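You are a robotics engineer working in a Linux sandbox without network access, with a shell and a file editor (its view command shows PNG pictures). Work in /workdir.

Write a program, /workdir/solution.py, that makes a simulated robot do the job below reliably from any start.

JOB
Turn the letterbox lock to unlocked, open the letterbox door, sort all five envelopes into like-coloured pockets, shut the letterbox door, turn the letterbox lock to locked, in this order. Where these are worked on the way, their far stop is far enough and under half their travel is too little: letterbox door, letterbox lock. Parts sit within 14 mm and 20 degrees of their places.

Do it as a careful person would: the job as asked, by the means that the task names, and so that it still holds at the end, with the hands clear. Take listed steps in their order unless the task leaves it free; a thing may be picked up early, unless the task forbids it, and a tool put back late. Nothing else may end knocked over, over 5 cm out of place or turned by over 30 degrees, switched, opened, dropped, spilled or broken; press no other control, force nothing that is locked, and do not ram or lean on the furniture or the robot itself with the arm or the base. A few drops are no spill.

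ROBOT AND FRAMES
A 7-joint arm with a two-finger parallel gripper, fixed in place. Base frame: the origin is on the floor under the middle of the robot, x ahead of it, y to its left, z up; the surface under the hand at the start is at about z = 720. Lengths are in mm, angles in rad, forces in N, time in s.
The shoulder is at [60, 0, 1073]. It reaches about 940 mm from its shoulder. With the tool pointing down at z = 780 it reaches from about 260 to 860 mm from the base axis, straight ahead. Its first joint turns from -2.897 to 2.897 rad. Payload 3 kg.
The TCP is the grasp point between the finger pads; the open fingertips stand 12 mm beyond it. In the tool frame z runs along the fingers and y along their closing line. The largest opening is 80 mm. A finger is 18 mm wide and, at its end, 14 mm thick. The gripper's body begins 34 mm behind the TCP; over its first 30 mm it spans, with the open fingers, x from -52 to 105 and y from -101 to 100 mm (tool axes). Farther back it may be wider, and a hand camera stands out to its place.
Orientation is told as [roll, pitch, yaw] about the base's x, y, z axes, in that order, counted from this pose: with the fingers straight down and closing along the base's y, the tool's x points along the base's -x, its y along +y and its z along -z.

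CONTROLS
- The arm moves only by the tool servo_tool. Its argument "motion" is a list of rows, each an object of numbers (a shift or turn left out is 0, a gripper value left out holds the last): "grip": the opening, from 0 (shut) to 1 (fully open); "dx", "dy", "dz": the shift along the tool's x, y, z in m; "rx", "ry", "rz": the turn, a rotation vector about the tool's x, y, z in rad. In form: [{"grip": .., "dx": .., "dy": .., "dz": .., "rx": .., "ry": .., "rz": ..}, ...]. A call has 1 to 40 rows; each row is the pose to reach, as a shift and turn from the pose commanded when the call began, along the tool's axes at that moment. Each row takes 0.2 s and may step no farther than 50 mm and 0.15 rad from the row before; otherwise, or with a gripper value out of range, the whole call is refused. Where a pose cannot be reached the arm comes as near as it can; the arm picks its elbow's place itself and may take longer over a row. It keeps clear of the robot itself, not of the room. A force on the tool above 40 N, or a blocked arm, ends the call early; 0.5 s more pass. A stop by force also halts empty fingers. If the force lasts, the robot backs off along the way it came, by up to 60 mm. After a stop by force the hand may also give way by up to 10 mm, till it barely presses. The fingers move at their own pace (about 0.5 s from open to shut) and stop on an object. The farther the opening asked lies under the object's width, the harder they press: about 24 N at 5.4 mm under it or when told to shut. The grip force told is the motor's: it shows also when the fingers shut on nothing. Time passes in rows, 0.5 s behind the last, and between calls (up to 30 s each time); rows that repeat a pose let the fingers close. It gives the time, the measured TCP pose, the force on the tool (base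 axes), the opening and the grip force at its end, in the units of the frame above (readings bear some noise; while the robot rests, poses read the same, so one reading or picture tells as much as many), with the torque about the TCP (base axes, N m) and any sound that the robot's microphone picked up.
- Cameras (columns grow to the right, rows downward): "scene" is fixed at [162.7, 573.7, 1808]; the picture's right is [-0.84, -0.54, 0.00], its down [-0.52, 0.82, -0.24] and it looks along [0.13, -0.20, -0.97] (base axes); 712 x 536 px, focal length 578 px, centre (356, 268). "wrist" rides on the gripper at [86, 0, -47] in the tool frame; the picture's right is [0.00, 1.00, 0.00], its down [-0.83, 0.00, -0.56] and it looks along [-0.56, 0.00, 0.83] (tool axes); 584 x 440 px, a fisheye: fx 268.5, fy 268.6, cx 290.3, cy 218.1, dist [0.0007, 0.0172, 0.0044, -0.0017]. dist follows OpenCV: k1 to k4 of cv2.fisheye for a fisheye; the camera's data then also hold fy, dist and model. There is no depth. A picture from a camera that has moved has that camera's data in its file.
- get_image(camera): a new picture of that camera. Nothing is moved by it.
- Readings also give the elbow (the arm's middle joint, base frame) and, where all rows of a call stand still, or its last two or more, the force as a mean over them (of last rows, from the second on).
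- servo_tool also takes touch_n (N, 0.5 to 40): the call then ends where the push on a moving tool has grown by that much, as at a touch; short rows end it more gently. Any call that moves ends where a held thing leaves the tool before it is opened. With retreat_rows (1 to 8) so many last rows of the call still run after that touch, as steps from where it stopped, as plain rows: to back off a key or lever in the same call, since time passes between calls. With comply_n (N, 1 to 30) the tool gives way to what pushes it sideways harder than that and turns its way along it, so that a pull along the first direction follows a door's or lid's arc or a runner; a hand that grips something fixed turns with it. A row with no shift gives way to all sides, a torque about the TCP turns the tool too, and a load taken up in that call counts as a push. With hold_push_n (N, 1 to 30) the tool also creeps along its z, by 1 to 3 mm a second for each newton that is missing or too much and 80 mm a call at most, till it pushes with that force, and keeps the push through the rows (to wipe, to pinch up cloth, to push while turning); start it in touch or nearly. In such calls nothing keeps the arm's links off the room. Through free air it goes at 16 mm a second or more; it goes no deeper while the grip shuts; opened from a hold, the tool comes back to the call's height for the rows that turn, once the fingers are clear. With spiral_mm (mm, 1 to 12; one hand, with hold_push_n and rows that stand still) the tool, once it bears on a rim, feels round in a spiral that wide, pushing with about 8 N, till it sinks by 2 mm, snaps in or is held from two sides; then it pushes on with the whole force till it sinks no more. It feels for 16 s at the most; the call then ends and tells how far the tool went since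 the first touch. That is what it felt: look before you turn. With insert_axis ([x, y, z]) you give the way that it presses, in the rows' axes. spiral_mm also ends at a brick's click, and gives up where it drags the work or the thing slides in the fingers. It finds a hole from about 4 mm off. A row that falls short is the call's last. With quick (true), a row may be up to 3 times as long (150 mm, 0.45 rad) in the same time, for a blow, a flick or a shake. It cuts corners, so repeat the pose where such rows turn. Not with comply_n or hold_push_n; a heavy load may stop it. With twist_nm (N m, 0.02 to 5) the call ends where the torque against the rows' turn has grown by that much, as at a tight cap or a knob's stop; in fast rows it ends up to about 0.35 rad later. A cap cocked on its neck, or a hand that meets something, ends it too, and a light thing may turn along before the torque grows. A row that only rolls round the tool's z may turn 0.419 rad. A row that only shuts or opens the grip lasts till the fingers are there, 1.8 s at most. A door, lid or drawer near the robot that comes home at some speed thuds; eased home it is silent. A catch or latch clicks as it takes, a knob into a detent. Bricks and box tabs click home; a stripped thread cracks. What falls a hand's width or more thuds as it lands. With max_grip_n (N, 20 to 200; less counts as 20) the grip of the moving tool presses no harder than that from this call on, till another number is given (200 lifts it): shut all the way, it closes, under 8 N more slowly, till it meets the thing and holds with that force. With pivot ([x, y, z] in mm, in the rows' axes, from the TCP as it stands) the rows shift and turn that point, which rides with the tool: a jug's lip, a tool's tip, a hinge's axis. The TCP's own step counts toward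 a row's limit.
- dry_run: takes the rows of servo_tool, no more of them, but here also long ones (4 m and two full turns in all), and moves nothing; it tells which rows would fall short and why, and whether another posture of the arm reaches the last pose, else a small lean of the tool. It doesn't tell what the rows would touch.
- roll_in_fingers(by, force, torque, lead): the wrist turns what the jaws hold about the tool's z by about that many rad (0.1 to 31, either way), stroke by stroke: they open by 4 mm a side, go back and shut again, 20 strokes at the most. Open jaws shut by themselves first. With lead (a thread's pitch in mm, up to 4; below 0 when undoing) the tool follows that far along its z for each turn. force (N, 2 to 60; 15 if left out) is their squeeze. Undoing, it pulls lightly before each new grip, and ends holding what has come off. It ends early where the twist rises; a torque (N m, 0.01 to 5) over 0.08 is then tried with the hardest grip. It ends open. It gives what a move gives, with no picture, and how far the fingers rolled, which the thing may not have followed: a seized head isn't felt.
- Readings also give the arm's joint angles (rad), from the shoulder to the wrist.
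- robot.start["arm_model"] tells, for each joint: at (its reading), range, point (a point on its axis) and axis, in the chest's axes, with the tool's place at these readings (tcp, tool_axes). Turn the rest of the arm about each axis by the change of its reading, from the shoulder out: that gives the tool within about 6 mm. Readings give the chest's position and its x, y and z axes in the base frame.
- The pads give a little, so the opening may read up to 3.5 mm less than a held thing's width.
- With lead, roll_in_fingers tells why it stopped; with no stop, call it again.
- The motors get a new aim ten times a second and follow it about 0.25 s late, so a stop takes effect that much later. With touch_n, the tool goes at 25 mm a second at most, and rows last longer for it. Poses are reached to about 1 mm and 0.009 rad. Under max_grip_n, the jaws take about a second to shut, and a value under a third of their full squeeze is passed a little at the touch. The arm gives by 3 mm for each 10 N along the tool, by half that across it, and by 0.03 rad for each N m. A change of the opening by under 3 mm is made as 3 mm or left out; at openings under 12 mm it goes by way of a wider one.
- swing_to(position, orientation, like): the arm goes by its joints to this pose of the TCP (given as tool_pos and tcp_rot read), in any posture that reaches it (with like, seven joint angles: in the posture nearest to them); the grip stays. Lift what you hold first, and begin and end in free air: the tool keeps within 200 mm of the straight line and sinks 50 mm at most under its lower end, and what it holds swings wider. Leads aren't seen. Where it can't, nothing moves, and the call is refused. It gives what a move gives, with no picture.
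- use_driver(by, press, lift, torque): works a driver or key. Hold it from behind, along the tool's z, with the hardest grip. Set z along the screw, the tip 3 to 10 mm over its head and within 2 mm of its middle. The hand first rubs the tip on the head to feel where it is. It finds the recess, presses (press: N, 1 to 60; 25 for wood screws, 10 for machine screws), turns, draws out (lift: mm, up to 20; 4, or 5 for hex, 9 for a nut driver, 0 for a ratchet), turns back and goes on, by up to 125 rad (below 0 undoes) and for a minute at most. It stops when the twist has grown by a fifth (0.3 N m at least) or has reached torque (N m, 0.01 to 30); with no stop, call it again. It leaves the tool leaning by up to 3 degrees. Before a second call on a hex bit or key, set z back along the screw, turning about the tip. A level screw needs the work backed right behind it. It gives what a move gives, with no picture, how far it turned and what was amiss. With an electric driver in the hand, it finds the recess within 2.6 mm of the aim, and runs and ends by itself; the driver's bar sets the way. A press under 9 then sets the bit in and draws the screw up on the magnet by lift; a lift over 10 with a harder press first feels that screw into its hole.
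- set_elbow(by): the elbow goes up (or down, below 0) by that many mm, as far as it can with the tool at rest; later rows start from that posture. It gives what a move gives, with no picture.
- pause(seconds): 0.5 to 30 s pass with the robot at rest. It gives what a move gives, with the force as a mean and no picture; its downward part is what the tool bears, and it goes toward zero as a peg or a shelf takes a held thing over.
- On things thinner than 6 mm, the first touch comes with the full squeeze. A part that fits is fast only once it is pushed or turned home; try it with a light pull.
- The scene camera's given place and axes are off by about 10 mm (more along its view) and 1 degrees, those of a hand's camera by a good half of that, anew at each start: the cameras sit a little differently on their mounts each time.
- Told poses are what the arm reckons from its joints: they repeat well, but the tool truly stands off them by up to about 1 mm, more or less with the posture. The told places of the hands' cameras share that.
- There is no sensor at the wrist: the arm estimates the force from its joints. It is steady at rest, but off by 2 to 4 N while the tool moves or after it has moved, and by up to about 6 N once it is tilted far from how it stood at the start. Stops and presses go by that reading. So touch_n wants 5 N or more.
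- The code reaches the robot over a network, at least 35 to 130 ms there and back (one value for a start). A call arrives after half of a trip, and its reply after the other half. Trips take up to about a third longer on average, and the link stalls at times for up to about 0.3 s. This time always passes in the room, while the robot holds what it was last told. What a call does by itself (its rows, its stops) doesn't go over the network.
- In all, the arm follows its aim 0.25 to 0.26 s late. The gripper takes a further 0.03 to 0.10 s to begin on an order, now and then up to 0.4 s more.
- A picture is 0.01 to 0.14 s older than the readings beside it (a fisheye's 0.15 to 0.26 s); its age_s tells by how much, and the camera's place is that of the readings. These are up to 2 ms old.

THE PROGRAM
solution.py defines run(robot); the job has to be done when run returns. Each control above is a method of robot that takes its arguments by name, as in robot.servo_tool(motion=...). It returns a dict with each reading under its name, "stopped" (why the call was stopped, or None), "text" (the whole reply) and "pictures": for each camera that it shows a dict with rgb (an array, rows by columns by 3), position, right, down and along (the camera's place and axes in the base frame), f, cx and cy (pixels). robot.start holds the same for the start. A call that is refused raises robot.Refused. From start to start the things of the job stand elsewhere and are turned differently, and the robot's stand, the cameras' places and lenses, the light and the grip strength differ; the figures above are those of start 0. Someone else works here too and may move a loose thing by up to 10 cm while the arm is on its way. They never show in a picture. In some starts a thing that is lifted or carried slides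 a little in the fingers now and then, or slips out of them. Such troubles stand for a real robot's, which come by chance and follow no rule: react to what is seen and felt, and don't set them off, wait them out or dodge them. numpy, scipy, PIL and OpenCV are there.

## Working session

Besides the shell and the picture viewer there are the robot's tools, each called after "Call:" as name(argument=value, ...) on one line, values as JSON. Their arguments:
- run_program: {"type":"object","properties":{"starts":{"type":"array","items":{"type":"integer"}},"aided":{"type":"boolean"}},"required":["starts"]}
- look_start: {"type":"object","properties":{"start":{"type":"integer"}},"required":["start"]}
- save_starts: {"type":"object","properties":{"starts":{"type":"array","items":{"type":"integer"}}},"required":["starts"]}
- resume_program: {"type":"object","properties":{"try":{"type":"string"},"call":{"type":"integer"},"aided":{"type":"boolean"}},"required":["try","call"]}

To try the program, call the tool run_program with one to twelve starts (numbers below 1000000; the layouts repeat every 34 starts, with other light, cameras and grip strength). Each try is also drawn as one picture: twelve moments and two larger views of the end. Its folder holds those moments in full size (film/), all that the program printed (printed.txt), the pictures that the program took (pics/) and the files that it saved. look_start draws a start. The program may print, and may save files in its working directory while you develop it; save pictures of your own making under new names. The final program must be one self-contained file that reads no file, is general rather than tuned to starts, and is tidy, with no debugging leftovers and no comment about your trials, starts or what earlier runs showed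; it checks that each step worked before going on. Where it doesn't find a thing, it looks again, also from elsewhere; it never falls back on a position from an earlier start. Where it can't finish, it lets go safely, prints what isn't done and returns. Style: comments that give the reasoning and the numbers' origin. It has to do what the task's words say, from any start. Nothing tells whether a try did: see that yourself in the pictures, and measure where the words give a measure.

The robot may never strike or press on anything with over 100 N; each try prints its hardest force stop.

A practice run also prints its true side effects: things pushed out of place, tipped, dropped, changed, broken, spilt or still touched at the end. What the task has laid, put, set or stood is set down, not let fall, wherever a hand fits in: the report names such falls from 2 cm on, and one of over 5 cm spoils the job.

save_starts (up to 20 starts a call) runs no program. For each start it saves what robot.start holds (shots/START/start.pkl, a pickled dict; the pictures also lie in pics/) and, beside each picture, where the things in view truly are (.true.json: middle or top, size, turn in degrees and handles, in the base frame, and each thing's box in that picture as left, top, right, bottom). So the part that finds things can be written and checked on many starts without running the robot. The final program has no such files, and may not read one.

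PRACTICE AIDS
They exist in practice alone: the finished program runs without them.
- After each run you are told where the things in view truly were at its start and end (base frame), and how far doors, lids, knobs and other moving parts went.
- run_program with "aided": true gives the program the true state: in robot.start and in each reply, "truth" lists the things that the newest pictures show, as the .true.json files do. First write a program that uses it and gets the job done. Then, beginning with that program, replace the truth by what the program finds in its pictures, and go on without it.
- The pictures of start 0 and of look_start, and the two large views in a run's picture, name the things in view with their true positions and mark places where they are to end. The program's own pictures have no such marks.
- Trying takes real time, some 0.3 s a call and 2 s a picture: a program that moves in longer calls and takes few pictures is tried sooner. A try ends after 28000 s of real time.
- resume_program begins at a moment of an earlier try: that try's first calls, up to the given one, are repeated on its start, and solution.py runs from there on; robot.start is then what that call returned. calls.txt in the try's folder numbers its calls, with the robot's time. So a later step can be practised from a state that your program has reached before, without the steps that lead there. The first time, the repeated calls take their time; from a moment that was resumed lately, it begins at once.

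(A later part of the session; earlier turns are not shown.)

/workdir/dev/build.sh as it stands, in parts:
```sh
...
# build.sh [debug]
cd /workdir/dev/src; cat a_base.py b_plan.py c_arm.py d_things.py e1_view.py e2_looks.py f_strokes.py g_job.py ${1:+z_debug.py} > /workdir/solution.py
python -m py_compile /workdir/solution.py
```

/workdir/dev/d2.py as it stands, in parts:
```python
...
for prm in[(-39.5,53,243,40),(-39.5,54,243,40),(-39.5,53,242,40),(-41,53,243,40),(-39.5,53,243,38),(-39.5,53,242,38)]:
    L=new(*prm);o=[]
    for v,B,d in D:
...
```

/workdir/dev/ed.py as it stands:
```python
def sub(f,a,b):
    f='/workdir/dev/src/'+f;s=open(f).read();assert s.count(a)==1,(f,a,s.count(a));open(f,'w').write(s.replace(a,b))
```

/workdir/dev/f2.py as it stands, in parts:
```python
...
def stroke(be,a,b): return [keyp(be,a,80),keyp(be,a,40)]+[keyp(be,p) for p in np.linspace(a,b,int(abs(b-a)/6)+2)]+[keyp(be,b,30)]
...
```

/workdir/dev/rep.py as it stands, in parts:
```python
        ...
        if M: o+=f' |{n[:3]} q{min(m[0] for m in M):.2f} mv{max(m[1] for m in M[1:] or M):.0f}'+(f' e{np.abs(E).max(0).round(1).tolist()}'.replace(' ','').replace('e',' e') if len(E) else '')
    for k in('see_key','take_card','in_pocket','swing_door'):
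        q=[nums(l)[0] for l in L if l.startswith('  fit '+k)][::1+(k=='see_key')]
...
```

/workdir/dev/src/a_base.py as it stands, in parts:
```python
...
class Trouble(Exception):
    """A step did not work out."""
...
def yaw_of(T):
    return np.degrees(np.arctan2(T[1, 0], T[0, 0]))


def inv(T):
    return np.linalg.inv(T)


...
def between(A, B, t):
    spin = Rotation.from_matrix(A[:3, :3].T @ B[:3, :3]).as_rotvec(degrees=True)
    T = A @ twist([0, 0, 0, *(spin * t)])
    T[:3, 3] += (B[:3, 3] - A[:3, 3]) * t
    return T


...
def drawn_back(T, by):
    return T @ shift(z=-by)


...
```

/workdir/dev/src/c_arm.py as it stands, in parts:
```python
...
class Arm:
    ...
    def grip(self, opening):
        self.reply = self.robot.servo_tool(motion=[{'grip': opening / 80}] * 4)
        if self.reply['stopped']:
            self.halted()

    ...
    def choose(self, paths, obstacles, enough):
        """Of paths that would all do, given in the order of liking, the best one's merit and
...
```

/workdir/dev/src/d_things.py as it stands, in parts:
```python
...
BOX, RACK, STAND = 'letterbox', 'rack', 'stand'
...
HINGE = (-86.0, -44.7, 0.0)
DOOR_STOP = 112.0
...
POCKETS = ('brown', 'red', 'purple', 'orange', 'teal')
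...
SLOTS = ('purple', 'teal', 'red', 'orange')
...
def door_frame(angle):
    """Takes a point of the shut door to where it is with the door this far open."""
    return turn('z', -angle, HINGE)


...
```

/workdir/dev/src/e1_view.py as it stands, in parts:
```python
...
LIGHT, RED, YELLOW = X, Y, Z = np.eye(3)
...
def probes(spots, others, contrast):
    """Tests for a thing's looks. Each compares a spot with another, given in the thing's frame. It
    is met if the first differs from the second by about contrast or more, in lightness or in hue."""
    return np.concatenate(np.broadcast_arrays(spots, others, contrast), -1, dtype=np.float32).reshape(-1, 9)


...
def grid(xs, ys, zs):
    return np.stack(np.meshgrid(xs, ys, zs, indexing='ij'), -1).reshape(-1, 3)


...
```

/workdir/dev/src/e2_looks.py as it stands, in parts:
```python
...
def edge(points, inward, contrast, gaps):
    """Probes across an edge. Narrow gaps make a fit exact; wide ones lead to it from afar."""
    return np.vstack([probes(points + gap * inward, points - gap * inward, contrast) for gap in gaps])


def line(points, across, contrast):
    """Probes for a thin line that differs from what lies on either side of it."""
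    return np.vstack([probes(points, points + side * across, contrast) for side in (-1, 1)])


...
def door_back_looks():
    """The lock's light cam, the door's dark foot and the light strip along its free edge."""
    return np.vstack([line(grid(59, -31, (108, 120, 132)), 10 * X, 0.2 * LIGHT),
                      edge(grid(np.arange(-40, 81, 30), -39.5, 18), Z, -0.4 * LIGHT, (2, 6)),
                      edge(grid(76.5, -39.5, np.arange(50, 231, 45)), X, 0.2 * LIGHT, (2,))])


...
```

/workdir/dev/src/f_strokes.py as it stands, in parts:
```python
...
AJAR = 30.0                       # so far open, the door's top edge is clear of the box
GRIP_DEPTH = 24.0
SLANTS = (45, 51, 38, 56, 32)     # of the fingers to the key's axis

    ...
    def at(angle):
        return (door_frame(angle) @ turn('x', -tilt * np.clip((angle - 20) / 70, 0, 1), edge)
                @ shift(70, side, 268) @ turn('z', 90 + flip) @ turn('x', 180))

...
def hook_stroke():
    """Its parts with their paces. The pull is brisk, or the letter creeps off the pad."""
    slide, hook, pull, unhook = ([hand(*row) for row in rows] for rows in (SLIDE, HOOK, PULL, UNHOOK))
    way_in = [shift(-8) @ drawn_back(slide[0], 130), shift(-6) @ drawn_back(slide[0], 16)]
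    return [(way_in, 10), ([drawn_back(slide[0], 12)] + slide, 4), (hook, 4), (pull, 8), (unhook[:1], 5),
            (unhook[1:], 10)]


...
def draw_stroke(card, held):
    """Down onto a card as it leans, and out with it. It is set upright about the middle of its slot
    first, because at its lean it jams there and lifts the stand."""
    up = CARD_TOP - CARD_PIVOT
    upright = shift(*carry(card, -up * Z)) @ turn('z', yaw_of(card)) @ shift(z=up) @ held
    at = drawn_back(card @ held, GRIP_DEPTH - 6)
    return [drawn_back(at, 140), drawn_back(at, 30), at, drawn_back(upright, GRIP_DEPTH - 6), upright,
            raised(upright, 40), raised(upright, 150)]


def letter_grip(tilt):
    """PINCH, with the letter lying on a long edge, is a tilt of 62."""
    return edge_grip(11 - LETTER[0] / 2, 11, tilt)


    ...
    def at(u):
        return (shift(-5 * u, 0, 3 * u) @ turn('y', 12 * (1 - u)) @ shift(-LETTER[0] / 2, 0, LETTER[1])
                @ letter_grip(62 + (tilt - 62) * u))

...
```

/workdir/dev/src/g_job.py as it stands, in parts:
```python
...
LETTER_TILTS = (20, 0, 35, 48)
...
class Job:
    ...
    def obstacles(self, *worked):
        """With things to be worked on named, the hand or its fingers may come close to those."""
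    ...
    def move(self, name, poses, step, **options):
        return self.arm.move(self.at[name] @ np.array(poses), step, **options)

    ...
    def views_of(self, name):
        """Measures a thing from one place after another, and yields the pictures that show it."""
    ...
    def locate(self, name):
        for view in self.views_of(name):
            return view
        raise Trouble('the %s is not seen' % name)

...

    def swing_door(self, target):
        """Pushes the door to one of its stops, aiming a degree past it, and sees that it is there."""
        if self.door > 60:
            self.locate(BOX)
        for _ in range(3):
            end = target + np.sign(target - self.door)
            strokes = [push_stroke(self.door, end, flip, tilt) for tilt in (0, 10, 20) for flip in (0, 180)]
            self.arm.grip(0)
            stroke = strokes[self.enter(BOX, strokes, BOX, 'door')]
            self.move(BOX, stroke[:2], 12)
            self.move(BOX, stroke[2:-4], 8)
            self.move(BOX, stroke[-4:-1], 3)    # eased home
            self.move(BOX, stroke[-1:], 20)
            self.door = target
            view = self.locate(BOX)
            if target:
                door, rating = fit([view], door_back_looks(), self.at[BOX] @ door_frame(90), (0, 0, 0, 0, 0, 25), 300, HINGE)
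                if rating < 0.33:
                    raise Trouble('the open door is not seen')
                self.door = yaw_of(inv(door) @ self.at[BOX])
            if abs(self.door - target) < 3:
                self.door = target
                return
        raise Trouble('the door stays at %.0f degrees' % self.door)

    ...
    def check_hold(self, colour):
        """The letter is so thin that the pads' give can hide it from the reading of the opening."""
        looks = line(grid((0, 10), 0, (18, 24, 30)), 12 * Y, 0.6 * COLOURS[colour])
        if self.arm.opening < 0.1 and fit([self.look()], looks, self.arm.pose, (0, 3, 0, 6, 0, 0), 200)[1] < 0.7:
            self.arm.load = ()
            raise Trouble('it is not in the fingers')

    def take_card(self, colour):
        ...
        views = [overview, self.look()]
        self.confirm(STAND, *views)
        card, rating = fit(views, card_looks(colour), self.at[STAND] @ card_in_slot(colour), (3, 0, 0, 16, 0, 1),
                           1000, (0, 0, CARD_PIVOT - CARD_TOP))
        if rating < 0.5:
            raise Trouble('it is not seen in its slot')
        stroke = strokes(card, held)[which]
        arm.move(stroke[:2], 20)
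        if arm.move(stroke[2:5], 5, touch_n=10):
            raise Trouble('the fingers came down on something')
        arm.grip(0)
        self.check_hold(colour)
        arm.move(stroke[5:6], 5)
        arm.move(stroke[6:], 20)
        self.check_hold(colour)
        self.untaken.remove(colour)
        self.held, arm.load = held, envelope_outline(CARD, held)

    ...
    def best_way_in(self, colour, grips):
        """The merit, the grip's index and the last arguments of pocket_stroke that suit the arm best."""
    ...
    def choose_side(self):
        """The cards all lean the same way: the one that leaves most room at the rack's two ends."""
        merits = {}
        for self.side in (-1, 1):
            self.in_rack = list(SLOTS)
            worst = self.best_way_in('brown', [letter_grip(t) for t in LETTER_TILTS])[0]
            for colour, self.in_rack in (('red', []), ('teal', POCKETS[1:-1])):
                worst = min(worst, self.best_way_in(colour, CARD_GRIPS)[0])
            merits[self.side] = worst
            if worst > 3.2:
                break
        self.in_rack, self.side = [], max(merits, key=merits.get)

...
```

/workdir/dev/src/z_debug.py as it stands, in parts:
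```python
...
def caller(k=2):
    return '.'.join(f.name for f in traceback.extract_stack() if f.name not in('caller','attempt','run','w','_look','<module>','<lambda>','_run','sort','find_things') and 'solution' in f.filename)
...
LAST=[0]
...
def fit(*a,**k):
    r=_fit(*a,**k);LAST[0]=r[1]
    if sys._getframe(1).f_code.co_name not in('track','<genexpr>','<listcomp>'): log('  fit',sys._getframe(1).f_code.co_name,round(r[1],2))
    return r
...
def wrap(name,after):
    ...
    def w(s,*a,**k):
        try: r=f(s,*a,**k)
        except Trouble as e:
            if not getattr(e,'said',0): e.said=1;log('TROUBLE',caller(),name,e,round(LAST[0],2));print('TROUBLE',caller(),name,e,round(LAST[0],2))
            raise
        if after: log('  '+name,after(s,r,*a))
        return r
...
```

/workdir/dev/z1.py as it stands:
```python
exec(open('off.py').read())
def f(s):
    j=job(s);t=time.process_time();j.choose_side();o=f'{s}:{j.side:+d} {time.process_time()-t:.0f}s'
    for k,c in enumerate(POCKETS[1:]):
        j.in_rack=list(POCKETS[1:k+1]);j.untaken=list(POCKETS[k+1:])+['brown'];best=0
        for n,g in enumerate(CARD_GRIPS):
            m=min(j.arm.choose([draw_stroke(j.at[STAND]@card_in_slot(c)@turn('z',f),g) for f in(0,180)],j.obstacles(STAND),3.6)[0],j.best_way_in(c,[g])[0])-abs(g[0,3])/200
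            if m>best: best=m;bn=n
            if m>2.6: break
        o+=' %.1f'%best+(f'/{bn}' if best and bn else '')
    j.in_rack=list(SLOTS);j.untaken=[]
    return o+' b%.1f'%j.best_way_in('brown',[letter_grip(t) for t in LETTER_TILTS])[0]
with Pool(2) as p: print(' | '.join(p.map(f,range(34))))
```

```bash
cd /workdir/dev; cat > p1.py <<'E'
from ed import sub
sub('z_debug.py',";print('TROUBLE',caller(),name,e,round(LAST[0],2))","")
sub('f_strokes.py','''GRIP_DEPTH = 24.0
''','''GRIP_DEPTH = 24.0                 # as deep as the pads go, so that a card may slide and still be held
''')
sub('f_strokes.py','''    """Down onto a card as it leans, and out with it. It is set upright about the middle of its slot
    first, because at its lean it jams there and lifts the stand."""''','''    """Down onto a card as it leans, and out with it. It is set upright about the middle of its slot
    first, because at its lean it jams there and lifts the stand. The fingers are thicker higher
    up, so they only go deep once nearly shut, or they would push the next card over."""''')
sub('f_strokes.py','''drawn_back(at, 30), at, drawn_back(upright, GRIP_DEPTH - 6), upright,
''','''drawn_back(at, 30), at, between(card @ held, upright, 0.3), upright,
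''')
sub('g_job.py','''        if arm.move(stroke[2:5], 5, touch_n=10):
            raise Trouble('the fingers came down on something')
        arm.grip(0)
        self.check_hold(colour)
        arm.move(stroke[5:6], 5)
''','''        for pose, opening in zip(stroke[2:4], (8, 0)):
            if arm.move([pose], 5, touch_n=10):
                raise Trouble('the fingers came down on something')
            arm.grip(opening)
        self.check_hold(colour)
        arm.move(stroke[4:6], 5)
''')
sub('e2_looks.py','''    """The lock's light cam, the door's dark foot and the light strip along its free edge."""
    return np.vstack([line(grid(59, -31, (108, 120, 132)), 10 * X, 0.2 * LIGHT),
                      edge(grid(np.arange(-40, 81, 30), -39.5, 18), Z, -0.4 * LIGHT, (2, 6)),
                      edge(grid(76.5, -39.5, np.arange(50, 231, 45)), X, 0.2 * LIGHT, (2,))])''','''    """The lock's dark body over its light cam, the dark hood behind the slot and the rail at the foot."""
    body = grid((57, 62), -43, 150)
    return np.vstack([probes(body, body + away, -0.5 * LIGHT) for away in (-14 * X, 12 * Z, -12 * Z)] + [
        edge(grid(53, -43, (108, 120, 132)), X, 0.2 * LIGHT, (2.5,)),
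        edge(grid(np.arange(-20, 41, 20), -43, 243), Z, -0.7 * LIGHT, (1.5, 4)),
        edge(grid(np.arange(-40, 61, 30), -43, 40), -Z, -0.2 * LIGHT, (5,))])''')
sub('g_job.py','''            view = self.locate(BOX)
            if target:
                door, rating = fit([view], door_back_looks(), self.at[BOX] @ door_frame(90), (0, 0, 0, 0, 0, 25), 300, HINGE)
                if rating < 0.33:
                    raise Trouble('the open door is not seen')
                self.door = yaw_of(inv(door) @ self.at[BOX])
            if abs(self.door - target) < 3:
                self.door = target
                return
''','''            self.see_open_door() if target else self.locate(BOX)
            if self.door == target:
                return
''')
sub('g_job.py','''    def swing_door(self, target):''','''    def see_open_door(self):
        """By its back, which tells the angle to within 4 degrees."""
        for view in self.views_of(BOX):
            door, rating = fit([view], door_back_looks(), self.at[BOX] @ door_frame(90), (0, 0, 0, 0, 0, 28), 300, HINGE)
            if rating > 0.55:
                angle = yaw_of(inv(door) @ self.at[BOX])
                self.door = DOOR_STOP if angle > DOOR_STOP - 5 else angle
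                return
        raise Trouble('the open door is not seen')

    def swing_door(self, target):''')
sub('g_job.py','''        """The cards all lean the same way: the one that leaves most room at the rack's two ends."""
        merits = {}
        for self.side in (-1, 1):
            self.in_rack = list(SLOTS)
            worst = self.best_way_in('brown', [letter_grip(t) for t in LETTER_TILTS])[0]
''','''        """The cards all lean the same way: the one that leaves most room at the rack's two ends, and
        for the arm when it reaches into the letterbox."""
        merits, hook = {}, self.at[BOX] @ np.array([T for poses, _ in hook_stroke() for T in poses])
        for self.side in (-1, 1):
            self.in_rack, self.untaken = list(SLOTS), ['brown']
            worst = min(self.best_way_in('brown', [letter_grip(t) for t in LETTER_TILTS])[0],
                        self.arm.choose([hook], self.obstacles(BOX), 0)[0] + 0.5)
''')
sub('g_job.py','''        self.in_rack, self.side = [], max(merits, key=merits.get)''','''        self.in_rack, self.untaken, self.side = [], list(POCKETS), max(merits, key=merits.get)''')
E
python p1.py; sed -i "s/'see_key','take_card','in_pocket','swing_door'/'see_key','take_card','in_pocket','see_open_door'/" rep.py; sed -i 's/^for prm in.*/for prm in[0]:/; s/L=new(\*prm)/L=door_back_looks()/' d2.py; python d2.py; ./build.sh debug; time python z1.py
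```

```text
0 err -1.5 0.7 3.0  q min 0.63 med 0.86 wrong max 0.42
0:-1 1s 3.0 2.6 3.1 3.0 b3.6 | 1:-1 4s 2.9/1 2.7/2 2.9 3.2 b3.6 | 2:-1 4s 3.1 3.0 2.9/1 3.2 b3.7 | 3:-1 2s 3.1 3.0 3.2 3.2 b3.4 | 4:-1 3s 3.1 2.8 3.2 2.9/1 b3.7 | 5:-1 2s 3.1 2.8 3.2 3.2 b3.7 | 6:-1 2s 3.1 3.0 2.9/1 3.2 b3.4 | 7:-1 2s 3.0 2.6 3.1 3.0 b3.5 | 8:-1 1s 3.0 2.6 3.2 3.0 b3.5 | 9:+1 13s 3.1 3.0 3.2 3.2 b2.5 | 10:-1 3s 3.1 2.8 3.0/1 3.1 b3.7 | 11:-1 1s 3.1 2.8 3.1 3.1 b3.6 | 12:-1 2s 3.1 3.0 2.7/3 3.2 b3.6 | 13:+1 7s 3.1 2.9 3.2 3.2 b3.0 | 14:-1 1s 3.1 2.8 3.2 3.1 b3.7 | 15:-1 3s 3.1 2.8 3.2 3.2 b3.5 | 16:+1 6s 3.1 2.8 3.2 3.1 b3.4 | 17:-1 2s 3.1 3.0 3.2 3.2 b3.5 | 18:-1 9s 3.0 2.9 3.2 3.2 b2.9 | 19:-1 2s 3.1 3.0 3.2 3.2 b3.5 | 20:-1 1s 3.1 2.8 3.1 3.2 b3.6 | 21:-1 1s 3.1 2.8 3.2 3.1 b3.7 | 22:-1 2s 3.1 3.0 3.2 3.2 b3.6 | 23:+1 10s 3.1 3.0 3.2 3.2 b2.9 | 24:-1 1s 3.1 2.8 3.2 3.2 b3.4 | 25:+1 12s 3.1 3.0 3.2 3.2 b2.9 | 26:+1 14s 3.1 3.0 3.1 3.2 b2.5 | 27:-1 3s 3.1 2.8 3.2 3.1 b3.4 | 28:+1 10s 3.1 2.8 3.2 3.2 b2.5 | 29:-1 1s 3.1 3.0 3.2 3.2 b3.8 | 30:-1 1s 3.1 3.0 3.0 3.2 b3.5 | 31:-1 2s 3.1 3.0 3.0/1 3.1 b3.7 | 32:-1 2s 2.9 2.4/2 3.0 2.8 b3.6 | 33:+1 10s 3.1 2.8 3.2 3.1 b2.5
real	2m27.760s
user	4m34.111s
sys	0m10.004s
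```

Call:
run_program(starts=[25,40,43,44,45,47,48,49,50,51,52,53], aided=true)

```text
start 25: the program ran to its end; ended at 712 s after 418 calls; force stops 0; side effects: none; picture: runs/042_start25/film.png
truly, at the start (base frame, mm): letterbox door middle [467.0, 564.0, 858.0], turned to 0.0 degrees (shut 0.0, open 112.0); sorting rack middle [679.0, 372.0, 776.0], turned -166.0 degrees; red envelope middle [536.0, 158.0, 781.0], turned -56.0 degrees; purple envelope middle [483.0, 123.0, 781.0], turned -56.0 degrees; orange envelope middle [563.0, 176.0, 781.0], turned -56.0 degrees; teal envelope middle [509.0, 140.0, 781.0], turned -56.0 degrees; black key middle [512.0, 526.0, 863.0], turned 59.0 degrees; letterbox middle [490.0, 602.0, 866.0], turned -31.0 degrees; letter stand middle [520.0, 147.0, 738.0], turned -56.0 degrees
truly, at the end (base frame, mm): letterbox lock middle [524.0, 539.0, 863.0], turned to 1.6 degrees (shut 0.0, open 90.0); letterbox door middle [463.0, 567.0, 858.0], turned to 0.1 degrees (shut 0.0, open 112.0); sorting rack middle [679.0, 372.0, 776.0], turned -166.0 degrees; brown envelope middle [668.0, 419.0, 791.0], turned 14.0 degrees; red envelope middle [671.0, 388.0, 796.0], turned -166.0 degrees; purple envelope middle [682.0, 357.0, 806.0], turned -166.0 degrees; orange envelope middle [688.0, 326.0, 816.0], turned -166.0 degrees; teal envelope middle [697.0, 295.0, 826.0], turned -166.0 degrees; black key middle [509.0, 529.0, 863.0], turned 60.0 degrees; letterbox middle [487.0, 606.0, 866.0], turned -31.0 degrees; letter stand middle [517.0, 146.0, 738.0], turned -57.0 degrees
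truly, parts that move: letterbox door turns from 0 (shut) to 112 (open) degrees: 0 at the start, 0 to 112 on the way, 0.1 at the end; letterbox lock turns from 0 (shut) to 90 (open) degrees: 0 at the start, 0 to 88.4 on the way, 1.6 at the end

start 40: the program ran to its end; ended at 692 s after 405 calls; force stops 0; side effects: none; picture: runs/042_start40/film.png
truly, at the start (base frame, mm): letterbox door middle [318.0, 712.0, 858.0], turned to 0.0 degrees (shut 0.0, open 112.0); sorting rack middle [603.0, 531.0, 776.0], turned -19.0 degrees; red envelope middle [422.0, 410.0, 781.0], turned -32.0 degrees; purple envelope middle [387.0, 356.0, 781.0], turned -32.0 degrees; orange envelope middle [439.0, 437.0, 781.0], turned -32.0 degrees; teal envelope middle [404.0, 383.0, 781.0], turned -32.0 degrees; letter stand middle [411.0, 394.0, 738.0], turned -32.0 degrees
truly, at the end (base frame, mm): letterbox lock middle [347.0, 655.0, 863.0], turned to 0.6 degrees (shut 0.0, open 90.0); letterbox door middle [321.0, 716.0, 858.0], turned to 0.1 degrees (shut 0.0, open 112.0); sorting rack middle [603.0, 531.0, 776.0], turned -19.0 degrees; brown envelope middle [587.0, 473.0, 791.0], turned -19.0 degrees; red envelope middle [594.0, 506.0, 796.0], turned -19.0 degrees; purple envelope middle [608.0, 535.0, 806.0], turned -19.0 degrees; orange envelope middle [439.0, 439.0, 781.0], turned -31.0 degrees; teal envelope middle [628.0, 596.0, 826.0], turned -19.0 degrees; black key middle [330.0, 657.0, 863.0], turned 18.0 degrees; letterbox middle [363.0, 730.0, 866.0], turned -73.0 degrees; letter stand middle [412.0, 395.0, 738.0], turned -31.0 degrees
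truly, parts that move: letterbox door turns from 0 (shut) to 112 (open) degrees: 0 at the start, 0 to 112 on the way, 0.1 at the end; letterbox lock turns from 0 (shut) to 90 (open) degrees: 0 at the start, 0 to 89.2 on the way, 0.6 at the end
Not done: sort the orange envelope (it is not seen in its slot).

start 43: the program ran to its end; ended at 755 s after 438 calls; force stops 0; side effects: none; picture: runs/042_start43/film.png
truly, at the start (base frame, mm): letterbox lock middle [454.0, 592.0, 863.0], turned to 0.0 degrees (shut 0.0, open 90.0); letterbox door middle [390.0, 614.0, 858.0], turned to 0.0 degrees (shut 0.0, open 112.0); sorting rack middle [686.0, 497.0, 776.0], turned 120.0 degrees; red envelope middle [480.0, 265.0, 781.0], turned -71.0 degrees; purple envelope middle [419.0, 244.0, 781.0], turned -71.0 degrees; orange envelope middle [510.0, 275.0, 781.0], turned -71.0 degrees; teal envelope middle [449.0, 254.0, 781.0], turned -71.0 degrees; letter stand middle [461.0, 258.0, 738.0], turned -71.0 degrees; black key middle [440.0, 581.0, 863.0], turned 65.0 degrees; letterbox middle [409.0, 654.0, 866.0], turned -25.0 degrees
truly, at the end (base frame, mm): letterbox lock middle [458.0, 595.0, 863.0], turned to 2.4 degrees (shut 0.0, open 90.0); letterbox door middle [393.0, 615.0, 858.0], turned to 0.0 degrees (shut 0.0, open 112.0); sorting rack middle [686.0, 497.0, 776.0], turned 120.0 degrees; brown envelope middle [729.0, 518.0, 791.0], turned 120.0 degrees; red envelope middle [701.0, 505.0, 796.0], turned 120.0 degrees; purple envelope middle [674.0, 488.0, 806.0], turned 120.0 degrees; orange envelope middle [647.0, 470.0, 816.0], turned 120.0 degrees; teal envelope middle [620.0, 454.0, 826.0], turned 120.0 degrees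; black key middle [444.0, 584.0, 863.0], turned 67.0 degrees; letterbox middle [411.0, 656.0, 866.0], turned -23.0 degrees; letter stand middle [463.0, 259.0, 738.0], turned -71.0 degrees
truly, parts that move: letterbox lock turns from 0 (shut) to 90 (open) degrees: 0 at the start, 0 to 87.4 on the way, 2.4 at the end; letterbox door turns from 0 (shut) to 112 (open) degrees: 0 at the start, 0 to 112 on the way, 0 at the end; letter scale tare button slides from 0 (shut) to 2 (open) mm: -0 at the start, -0 to -0 on the way, -0 at the end

start 44: the program ran to its end; ended at 691 s after 400 calls; force stops 0; side effects: none; picture: runs/042_start44/film.png
truly, at the start (base frame, mm): letterbox lock middle [479.0, 475.0, 863.0], turned to 0.0 degrees (shut 0.0, open 90.0); letterbox door middle [416.0, 499.0, 858.0], turned to 0.0 degrees (shut 0.0, open 112.0); sorting rack middle [659.0, 374.0, 776.0], turned -128.0 degrees; red envelope middle [469.0, 211.0, 781.0], turned -61.0 degrees; purple envelope middle [413.0, 180.0, 781.0], turned -61.0 degrees; orange envelope middle [497.0, 227.0, 781.0], turned -61.0 degrees; teal envelope middle [441.0, 196.0, 781.0], turned -61.0 degrees; letter stand middle [452.0, 202.0, 738.0], turned -61.0 degrees; black key middle [465.0, 464.0, 863.0], turned 62.0 degrees; rubber stamp middle [778.0, 121.0, 759.0], turned -57.0 degrees; letterbox middle [437.0, 539.0, 866.0], turned -28.0 degrees
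truly, at the end (base frame, mm): letterbox lock middle [484.0, 475.0, 863.0], turned to 2.3 degrees (shut 0.0, open 90.0); letterbox door middle [422.0, 498.0, 858.0], turned to 0.0 degrees (shut 0.0, open 112.0); sorting rack middle [659.0, 374.0, 776.0], turned -128.0 degrees; brown envelope middle [611.0, 411.0, 791.0], turned 52.0 degrees; red envelope middle [637.0, 389.0, 796.0], turned -128.0 degrees; purple envelope middle [666.0, 375.0, 806.0], turned -128.0 degrees; orange envelope middle [688.0, 351.0, 816.0], turned 52.0 degrees; teal envelope middle [716.0, 335.0, 826.0], turned -128.0 degrees; black key middle [470.0, 464.0, 863.0], turned 63.0 degrees; letterbox middle [442.0, 538.0, 866.0], turned -27.0 degrees; letter stand middle [452.0, 202.0, 738.0], turned -61.0 degrees
truly, parts that move: letterbox lock turns from 0 (shut) to 90 (open) degrees: 0 at the start, 0 to 87.1 on the way, 2.3 at the end; letterbox door turns from 0 (shut) to 112 (open) degrees: 0 at the start, 0 to 112 on the way, 0 at the end

start 45: the program ran to its end; ended at 681 s after 393 calls; force stops 0; side effects: none; picture: runs/042_start45/film.png
truly, at the start (base frame, mm): letterbox door middle [342.0, 545.0, 858.0], turned to 0.0 degrees (shut 0.0, open 112.0); sorting rack middle [598.0, 373.0, 776.0], turned -122.0 degrees; brown envelope middle [367.0, 591.0, 832.0], turned -110.0 degrees; red envelope middle [482.0, 171.0, 781.0], turned -56.0 degrees; purple envelope middle [429.0, 135.0, 781.0], turned -56.0 degrees; orange envelope middle [509.0, 189.0, 781.0], turned -56.0 degrees; teal envelope middle [456.0, 153.0, 781.0], turned -56.0 degrees; black key middle [394.0, 516.0, 863.0], turned 70.0 degrees; letterbox middle [357.0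, 586.0, 866.0], turned -20.0 degrees
truly, at the end (base frame, mm): letterbox lock middle [411.0, 531.0, 863.0], turned to 2.0 degrees (shut 0.0, open 90.0); letterbox door middle [345.0, 547.0, 858.0], turned to 0.0 degrees (shut 0.0, open 112.0); sorting rack middle [598.0, 373.0, 776.0], turned -122.0 degrees; brown envelope middle [546.0, 402.0, 791.0], turned 58.0 degrees; red envelope middle [575.0, 385.0, 796.0], turned -122.0 degrees; purple envelope middle [604.0, 371.0, 807.0], turned -122.0 degrees; orange envelope middle [631.0, 354.0, 816.0], turned -122.0 degrees; teal envelope middle [659.0, 338.0, 827.0], turned -123.0 degrees; black key middle [398.0, 519.0, 863.0], turned 69.0 degrees; letterbox middle [360.0, 589.0, 866.0], turned -20.0 degrees; letter stand middle [463.0, 158.0, 738.0], turned -56.0 degrees
truly, parts that move: letterbox door turns from 0 (shut) to 112 (open) degrees: 0 at the start, 0 to 112 on the way, 0 at the end; letterbox lock turns from 0 (shut) to 90 (open) degrees: 0 at the start, 0 to 87.6 on the way, 2 at the end; letter scale tare button slides from 0 (shut) to 2 (open) mm: -0 at the start, -0 to -0 on the way, -0 at the end

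start 47: the program ran to its end; ended at 751 s after 454 calls; force stops 0; side effects: none; picture: runs/042_start47/film.png
truly, at the start (base frame, mm): letterbox door middle [390.0, 543.0, 858.0], turned to 0.0 degrees (shut 0.0, open 112.0); sorting rack middle [707.0, 393.0, 776.0], turned 100.0 degrees; red envelope middle [499.0, 219.0, 781.0], turned -55.0 degrees; purple envelope middle [446.0, 183.0, 781.0], turned -55.0 degrees; orange envelope middle [525.0, 238.0, 781.0], turned -55.0 degrees; teal envelope middle [472.0, 201.0, 781.0], turned -55.0 degrees; black key middle [415.0, 489.0, 863.0], turned 34.0 degrees; letterbox middle [426.0, 568.0, 866.0], turned -56.0 degrees; letter stand middle [483.0, 208.0, 738.0], turned -55.0 degrees
truly, at the end (base frame, mm): letterbox lock middle [429.0, 495.0, 863.0], turned to 0.0 degrees (shut 0.0, open 90.0); letterbox door middle [387.0, 547.0, 858.0], turned to 0.1 degrees (shut 0.0, open 112.0); sorting rack middle [707.0, 393.0, 776.0], turned 100.0 degrees; brown envelope middle [753.0, 405.0, 791.0], turned 100.0 degrees; red envelope middle [723.0, 397.0, 796.0], turned -80.0 degrees; purple envelope middle [692.0, 390.0, 806.0], turned 100.0 degrees; orange envelope middle [660.0, 389.0, 816.0], turned -80.0 degrees; teal envelope middle [628.0, 383.0, 827.0], turned -80.0 degrees; black key middle [412.0, 493.0, 863.0], turned 33.0 degrees; letterbox middle [425.0, 571.0, 866.0], turned -57.0 degrees; letter stand middle [483.0, 208.0, 738.0], turned -54.0 degrees
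truly, parts that move: letterbox door turns from 0 (shut) to 112 (open) degrees: 0 at the start, 0 to 112 on the way, 0.1 at the end; letterbox lock turns from 0 (shut) to 90 (open) degrees: 0 at the start, 0 to 90 on the way, 0 at the end; letter scale tare button slides from 0 (shut) to 2 (open) mm: -0 at the start, -0 to -0 on the way, -0 at the end

start 48: the program ran to its end; ended at 676 s after 400 calls; force stops 0; side effects: none; picture: runs/042_start48/film.png
truly, at the start (base frame, mm): letterbox door middle [364.0, 607.0, 858.0], turned to 0.0 degrees (shut 0.0, open 112.0); sorting rack middle [630.0, 433.0, 776.0], turned -119.0 degrees; red envelope middle [402.0, 282.0, 781.0], turned -71.0 degrees; purple envelope middle [341.0, 261.0, 781.0], turned -71.0 degrees; orange envelope middle [432.0, 292.0, 781.0], turned -71.0 degrees; teal envelope middle [371.0, 271.0, 781.0], turned -71.0 degrees; letterbox middle [372.0, 651.0, 866.0], turned -11.0 degrees; black key middle [420.0, 587.0, 863.0], turned 79.0 degrees
truly, at the end (base frame, mm): letterbox lock middle [435.0, 608.0, 863.0], turned to 3.4 degrees (shut 0.0, open 90.0); letterbox door middle [368.0, 611.0, 858.0], turned to 0.1 degrees (shut 0.0, open 112.0); sorting rack middle [630.0, 433.0, 776.0], turned -119.0 degrees; brown envelope middle [579.0, 464.0, 791.0], turned 61.0 degrees; red envelope middle [607.0, 447.0, 796.0], turned -119.0 degrees; purple envelope middle [635.0, 432.0, 806.0], turned -119.0 degrees; orange envelope middle [663.0, 416.0, 816.0], turned -119.0 degrees; teal envelope middle [692.0, 401.0, 826.0], turned -119.0 degrees; black key middle [425.0, 593.0, 863.0], turned 81.0 degrees; letterbox middle [375.0, 655.0, 866.0],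 turned -9.0 degrees; letter stand middle [384.0, 276.0, 738.0], turned -70.0 degrees
truly, parts that move: letterbox door turns from 0 (shut) to 112 (open) degrees: 0 at the start, 0 to 112 on the way, 0.1 at the end; letterbox lock turns from 0 (shut) to 90 (open) degrees: 0 at the start, 0 to 86.4 on the way, 3.4 at the end; letter scale tare button slides from 0 (shut) to 2 (open) mm: -0 at the start, -0 to -0 on the way, -0 at the end

start 49: the program ran to its end; ended at 676 s after 411 calls; force stops 0; side effects: none; picture: runs/042_start49/film.png
truly, at the start (base frame, mm): letterbox lock middle [431.0, 505.0, 863.0], turned to 0.0 degrees (shut 0.0, open 90.0); letterbox door middle [370.0, 532.0, 858.0], turned to 0.0 degrees (shut 0.0, open 112.0); sorting rack middle [666.0, 364.0, 776.0], turned -142.0 degrees; red envelope middle [466.0, 203.0, 781.0], turned -25.0 degrees; purple envelope middle [440.0, 144.0, 781.0], turned -25.0 degrees; orange envelope middle [480.0, 232.0, 781.0], turned -25.0 degrees; teal envelope middle [453.0, 173.0, 781.0], turned -25.0 degrees; black key middle [416.0, 495.0, 863.0], turned 60.0 degrees; letter stand middle [458.0, 185.0, 738.0], turned -25.0 degrees; letterbox middle [392.0, 571.0, 866.0], turned -30.0 degrees
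truly, at the end (base frame, mm): letterbox lock middle [434.0, 508.0, 863.0], turned to 1.1 degrees (shut 0.0, open 90.0); letterbox door middle [372.0, 534.0, 858.0], turned to 0.0 degrees (shut 0.0, open 112.0); sorting rack middle [666.0, 364.0, 776.0], turned -142.0 degrees; brown envelope middle [630.0, 412.0, 791.0], turned 38.0 degrees; red envelope middle [647.0, 382.0, 796.0], turned -142.0 degrees; purple envelope middle [671.0, 361.0, 806.0], turned -142.0 degrees; orange envelope middle [691.0, 335.0, 816.0], turned -142.0 degrees; teal envelope middle [709.0, 307.0, 827.0], turned -143.0 degrees; black key middle [420.0, 498.0, 863.0], turned 61.0 degrees; letterbox middle [394.0, 573.0, 866.0], turned -29.0 degrees; letter stand middle [457.0, 181.0, 738.0], turned -25.0 degrees
truly, parts that move: letterbox lock turns from 0 (shut) to 90 (open) degrees: 0 at the start, 0 to 89.3 on the way, 1.1 at the end; letterbox door turns from 0 (shut) to 112 (open) degrees: 0 at the start, 0 to 112 on the way, 0 at the end; letter scale tare button slides from 0 (shut) to 2 (open) mm: -0 at the start, -0 to -0 on the way, -0 at the end

start 50: the program ran to its end; ended at 750 s after 432 calls; force stops 0; side effects: none; picture: runs/042_start50/film.png
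truly, at the start (base frame, mm): letterbox door middle [415.0, 617.0, 858.0], turned to 0.0 degrees (shut 0.0, open 112.0); sorting rack middle [637.0, 446.0, 776.0], turned 106.0 degrees; red envelope middle [441.0, 254.0, 781.0], turned -55.0 degrees; purple envelope middle [388.0, 217.0, 781.0], turned -55.0 degrees; orange envelope middle [467.0, 272.0, 781.0], turned -55.0 degrees; teal envelope middle [415.0, 235.0, 781.0], turned -55.0 degrees; black key middle [456.0, 574.0, 863.0], turned 52.0 degrees; letter stand middle [425.0, 242.0, 738.0], turned -55.0 degrees; letterbox middle [442.0, 652.0, 866.0], turned -38.0 degrees
truly, at the end (base frame, mm): letterbox lock middle [467.0, 585.0, 863.0], turned to 0.6 degrees (shut 0.0, open 90.0); letterbox door middle [410.0, 622.0, 858.0], turned to 0.0 degrees (shut 0.0, open 112.0); sorting rack middle [637.0, 446.0, 776.0], turned 106.0 degrees; brown envelope middle [694.0, 465.0, 791.0], turned 106.0 degrees; red envelope middle [653.0, 454.0, 796.0], turned -74.0 degrees; purple envelope middle [622.0, 446.0, 806.0], turned 106.0 degrees; orange envelope middle [593.0, 431.0, 816.0], turned 106.0 degrees; teal envelope middle [562.0, 421.0, 826.0], turned 106.0 degrees; black key middle [451.0, 578.0, 863.0], turned 51.0 degrees; letterbox middle [438.0, 657.0, 866.0], turned -39.0 degrees; letter stand middle [422.0, 241.0, 738.0], turned -55.0 degrees
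truly, parts that move: letterbox door turns from 0 (shut) to 112 (open) degrees: 0 at the start, 0 to 112 on the way, 0 at the end; letterbox lock turns from 0 (shut) to 90 (open) degrees: 0 at the start, 0 to 89.4 on the way, 0.6 at the end

start 51: the program ran to its end; ended at 643 s after 391 calls; force stops 0; side effects: none; picture: runs/042_start51/film.png
truly, at the start (base frame, mm): letterbox door middle [358.0, 677.0, 858.0], turned to 0.0 degrees (shut 0.0, open 112.0); sorting rack middle [622.0, 440.0, 776.0], turned -62.0 degrees; red envelope middle [470.0, 266.0, 781.0], turned -13.0 degrees; purple envelope middle [455.0, 203.0, 781.0], turned -13.0 degrees; orange envelope middle [477.0, 297.0, 781.0], turned -13.0 degrees; teal envelope middle [462.0, 235.0, 781.0], turned -13.0 degrees; black key middle [375.0, 620.0, 863.0], turned 25.0 degrees; letterbox middle [398.0, 696.0, 866.0], turned -65.0 degrees; letter stand middle [465.0, 247.0, 738.0], turned -13.0 degrees
truly, at the end (base frame, mm): letterbox lock middle [395.0, 621.0, 863.0], turned to 2.4 degrees (shut 0.0, open 90.0); letterbox door middle [360.0, 679.0, 858.0], turned to 0.0 degrees (shut 0.0, open 112.0); sorting rack middle [622.0, 440.0, 776.0], turned -62.0 degrees; brown envelope middle [570.0, 409.0, 792.0], turned -62.0 degrees; red envelope middle [596.0, 431.0, 796.0], turned -62.0 degrees; purple envelope middle [628.0, 440.0, 807.0], turned -62.0 degrees; orange envelope middle [656.0, 455.0, 817.0], turned -62.0 degrees; teal envelope middle [682.0, 475.0, 827.0], turned -62.0 degrees; black key middle [377.0, 621.0, 863.0], turned 26.0 degrees; letterbox middle [400.0, 698.0, 866.0], turned -64.0 degrees
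truly, parts that move: letterbox door turns from 0 (shut) to 112 (open) degrees: 0 at the start, 0 to 112 on the way, 0 at the end; letterbox lock turns from 0 (shut) to 90 (open) degrees: 0 at the start, 0 to 87.6 on the way, 2.4 at the end

start 52: the program ran to its end; ended at 704 s after 393 calls; force stops 0; side effects: none; picture: runs/042_start52/film.png
truly, at the start (base frame, mm): letterbox door middle [371.0, 567.0, 858.0], turned to 0.0 degrees (shut 0.0, open 112.0); sorting rack middle [655.0, 502.0, 776.0], turned -127.0 degrees; red envelope middle [428.0, 322.0, 781.0], turned -54.0 degrees; purple envelope middle [376.0, 284.0, 781.0], turned -54.0 degrees; orange envelope middle [454.0, 340.0, 781.0], turned -54.0 degrees; teal envelope middle [402.0, 303.0, 781.0], turned -54.0 degrees
truly, at the end (base frame, mm): letterbox lock middle [442.0, 557.0, 863.0], turned to 2.0 degrees (shut 0.0, open 90.0); letterbox door middle [376.0, 569.0, 858.0], turned to 0.1 degrees (shut 0.0, open 112.0); sorting rack middle [655.0, 502.0, 776.0], turned -127.0 degrees; brown envelope middle [608.0, 539.0, 791.0], turned 53.0 degrees; red envelope middle [635.0, 519.0, 796.0], turned -127.0 degrees; purple envelope middle [659.0, 499.0, 806.0], turned -127.0 degrees; orange envelope middle [687.0, 483.0, 816.0], turned -127.0 degrees; teal envelope middle [711.0, 461.0, 826.0], turned -127.0 degrees; black key middle [430.0, 544.0, 863.0], turned 74.0 degrees; letterbox middle [388.0, 612.0, 866.0], turned -16.0 degrees; letter stand middle [414.0, 311.0, 738.0], turned -54.0 degrees
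truly, parts that move: letterbox door turns from 0 (shut) to 112 (open) degrees: 0 at the start, 0 to 112 on the way, 0.1 at the end; letterbox lock turns from 0 (shut) to 90 (open) degrees: 0 at the start, 0 to 88 on the way, 2 at the end; letter scale tare button slides from 0 (shut) to 2 (open) mm: -0 at the start, -0 to -0 on the way, -0 at the end

start 53: the program ran to its end; ended at 639 s after 371 calls; force stops 0; side effects: none; picture: runs/042_start53/film.png
truly, at the start (base frame, mm): letterbox door middle [413.0, 677.0, 858.0], turned to 0.0 degrees (shut 0.0, open 112.0); sorting rack middle [670.0, 478.0, 776.0], turned -38.0 degrees; red envelope middle [623.0, 244.0, 781.0], turned -51.0 degrees; purple envelope middle [573.0, 204.0, 781.0], turned -51.0 degrees; orange envelope middle [648.0, 263.0, 781.0], turned -51.0 degrees; teal envelope middle [598.0, 224.0, 781.0], turned -51.0 degrees; black key middle [432.0, 620.0, 863.0], turned 27.0 degrees
truly, at the end (base frame, mm): letterbox lock middle [450.0, 623.0, 863.0], turned to 2.5 degrees (shut 0.0, open 90.0); letterbox door middle [414.0, 679.0, 858.0], turned to 0.1 degrees (shut 0.0, open 112.0); sorting rack middle [670.0, 478.0, 776.0], turned -38.0 degrees; brown envelope middle [633.0, 430.0, 791.0], turned -38.0 degrees; red envelope middle [656.0, 455.0, 796.0], turned -38.0 degrees; purple envelope middle [672.0, 483.0, 806.0], turned -38.0 degrees; orange envelope middle [694.0, 506.0, 816.0], turned -38.0 degrees; teal envelope middle [712.0, 533.0, 826.0], turned -38.0 degrees; black key middle [432.0, 623.0, 863.0], turned 26.0 degrees; letterbox middle [454.0, 699.0, 866.0], turned -64.0 degrees
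truly, parts that move: letterbox door turns from 0 (shut) to 112 (open) degrees: 0 at the start, 0 to 112 on the way, 0.1 at the end; letterbox lock turns from 0 (shut) to 90 (open) degrees: 0 at the start, 0 to 87.3 on the way, 2.5 at the end
```

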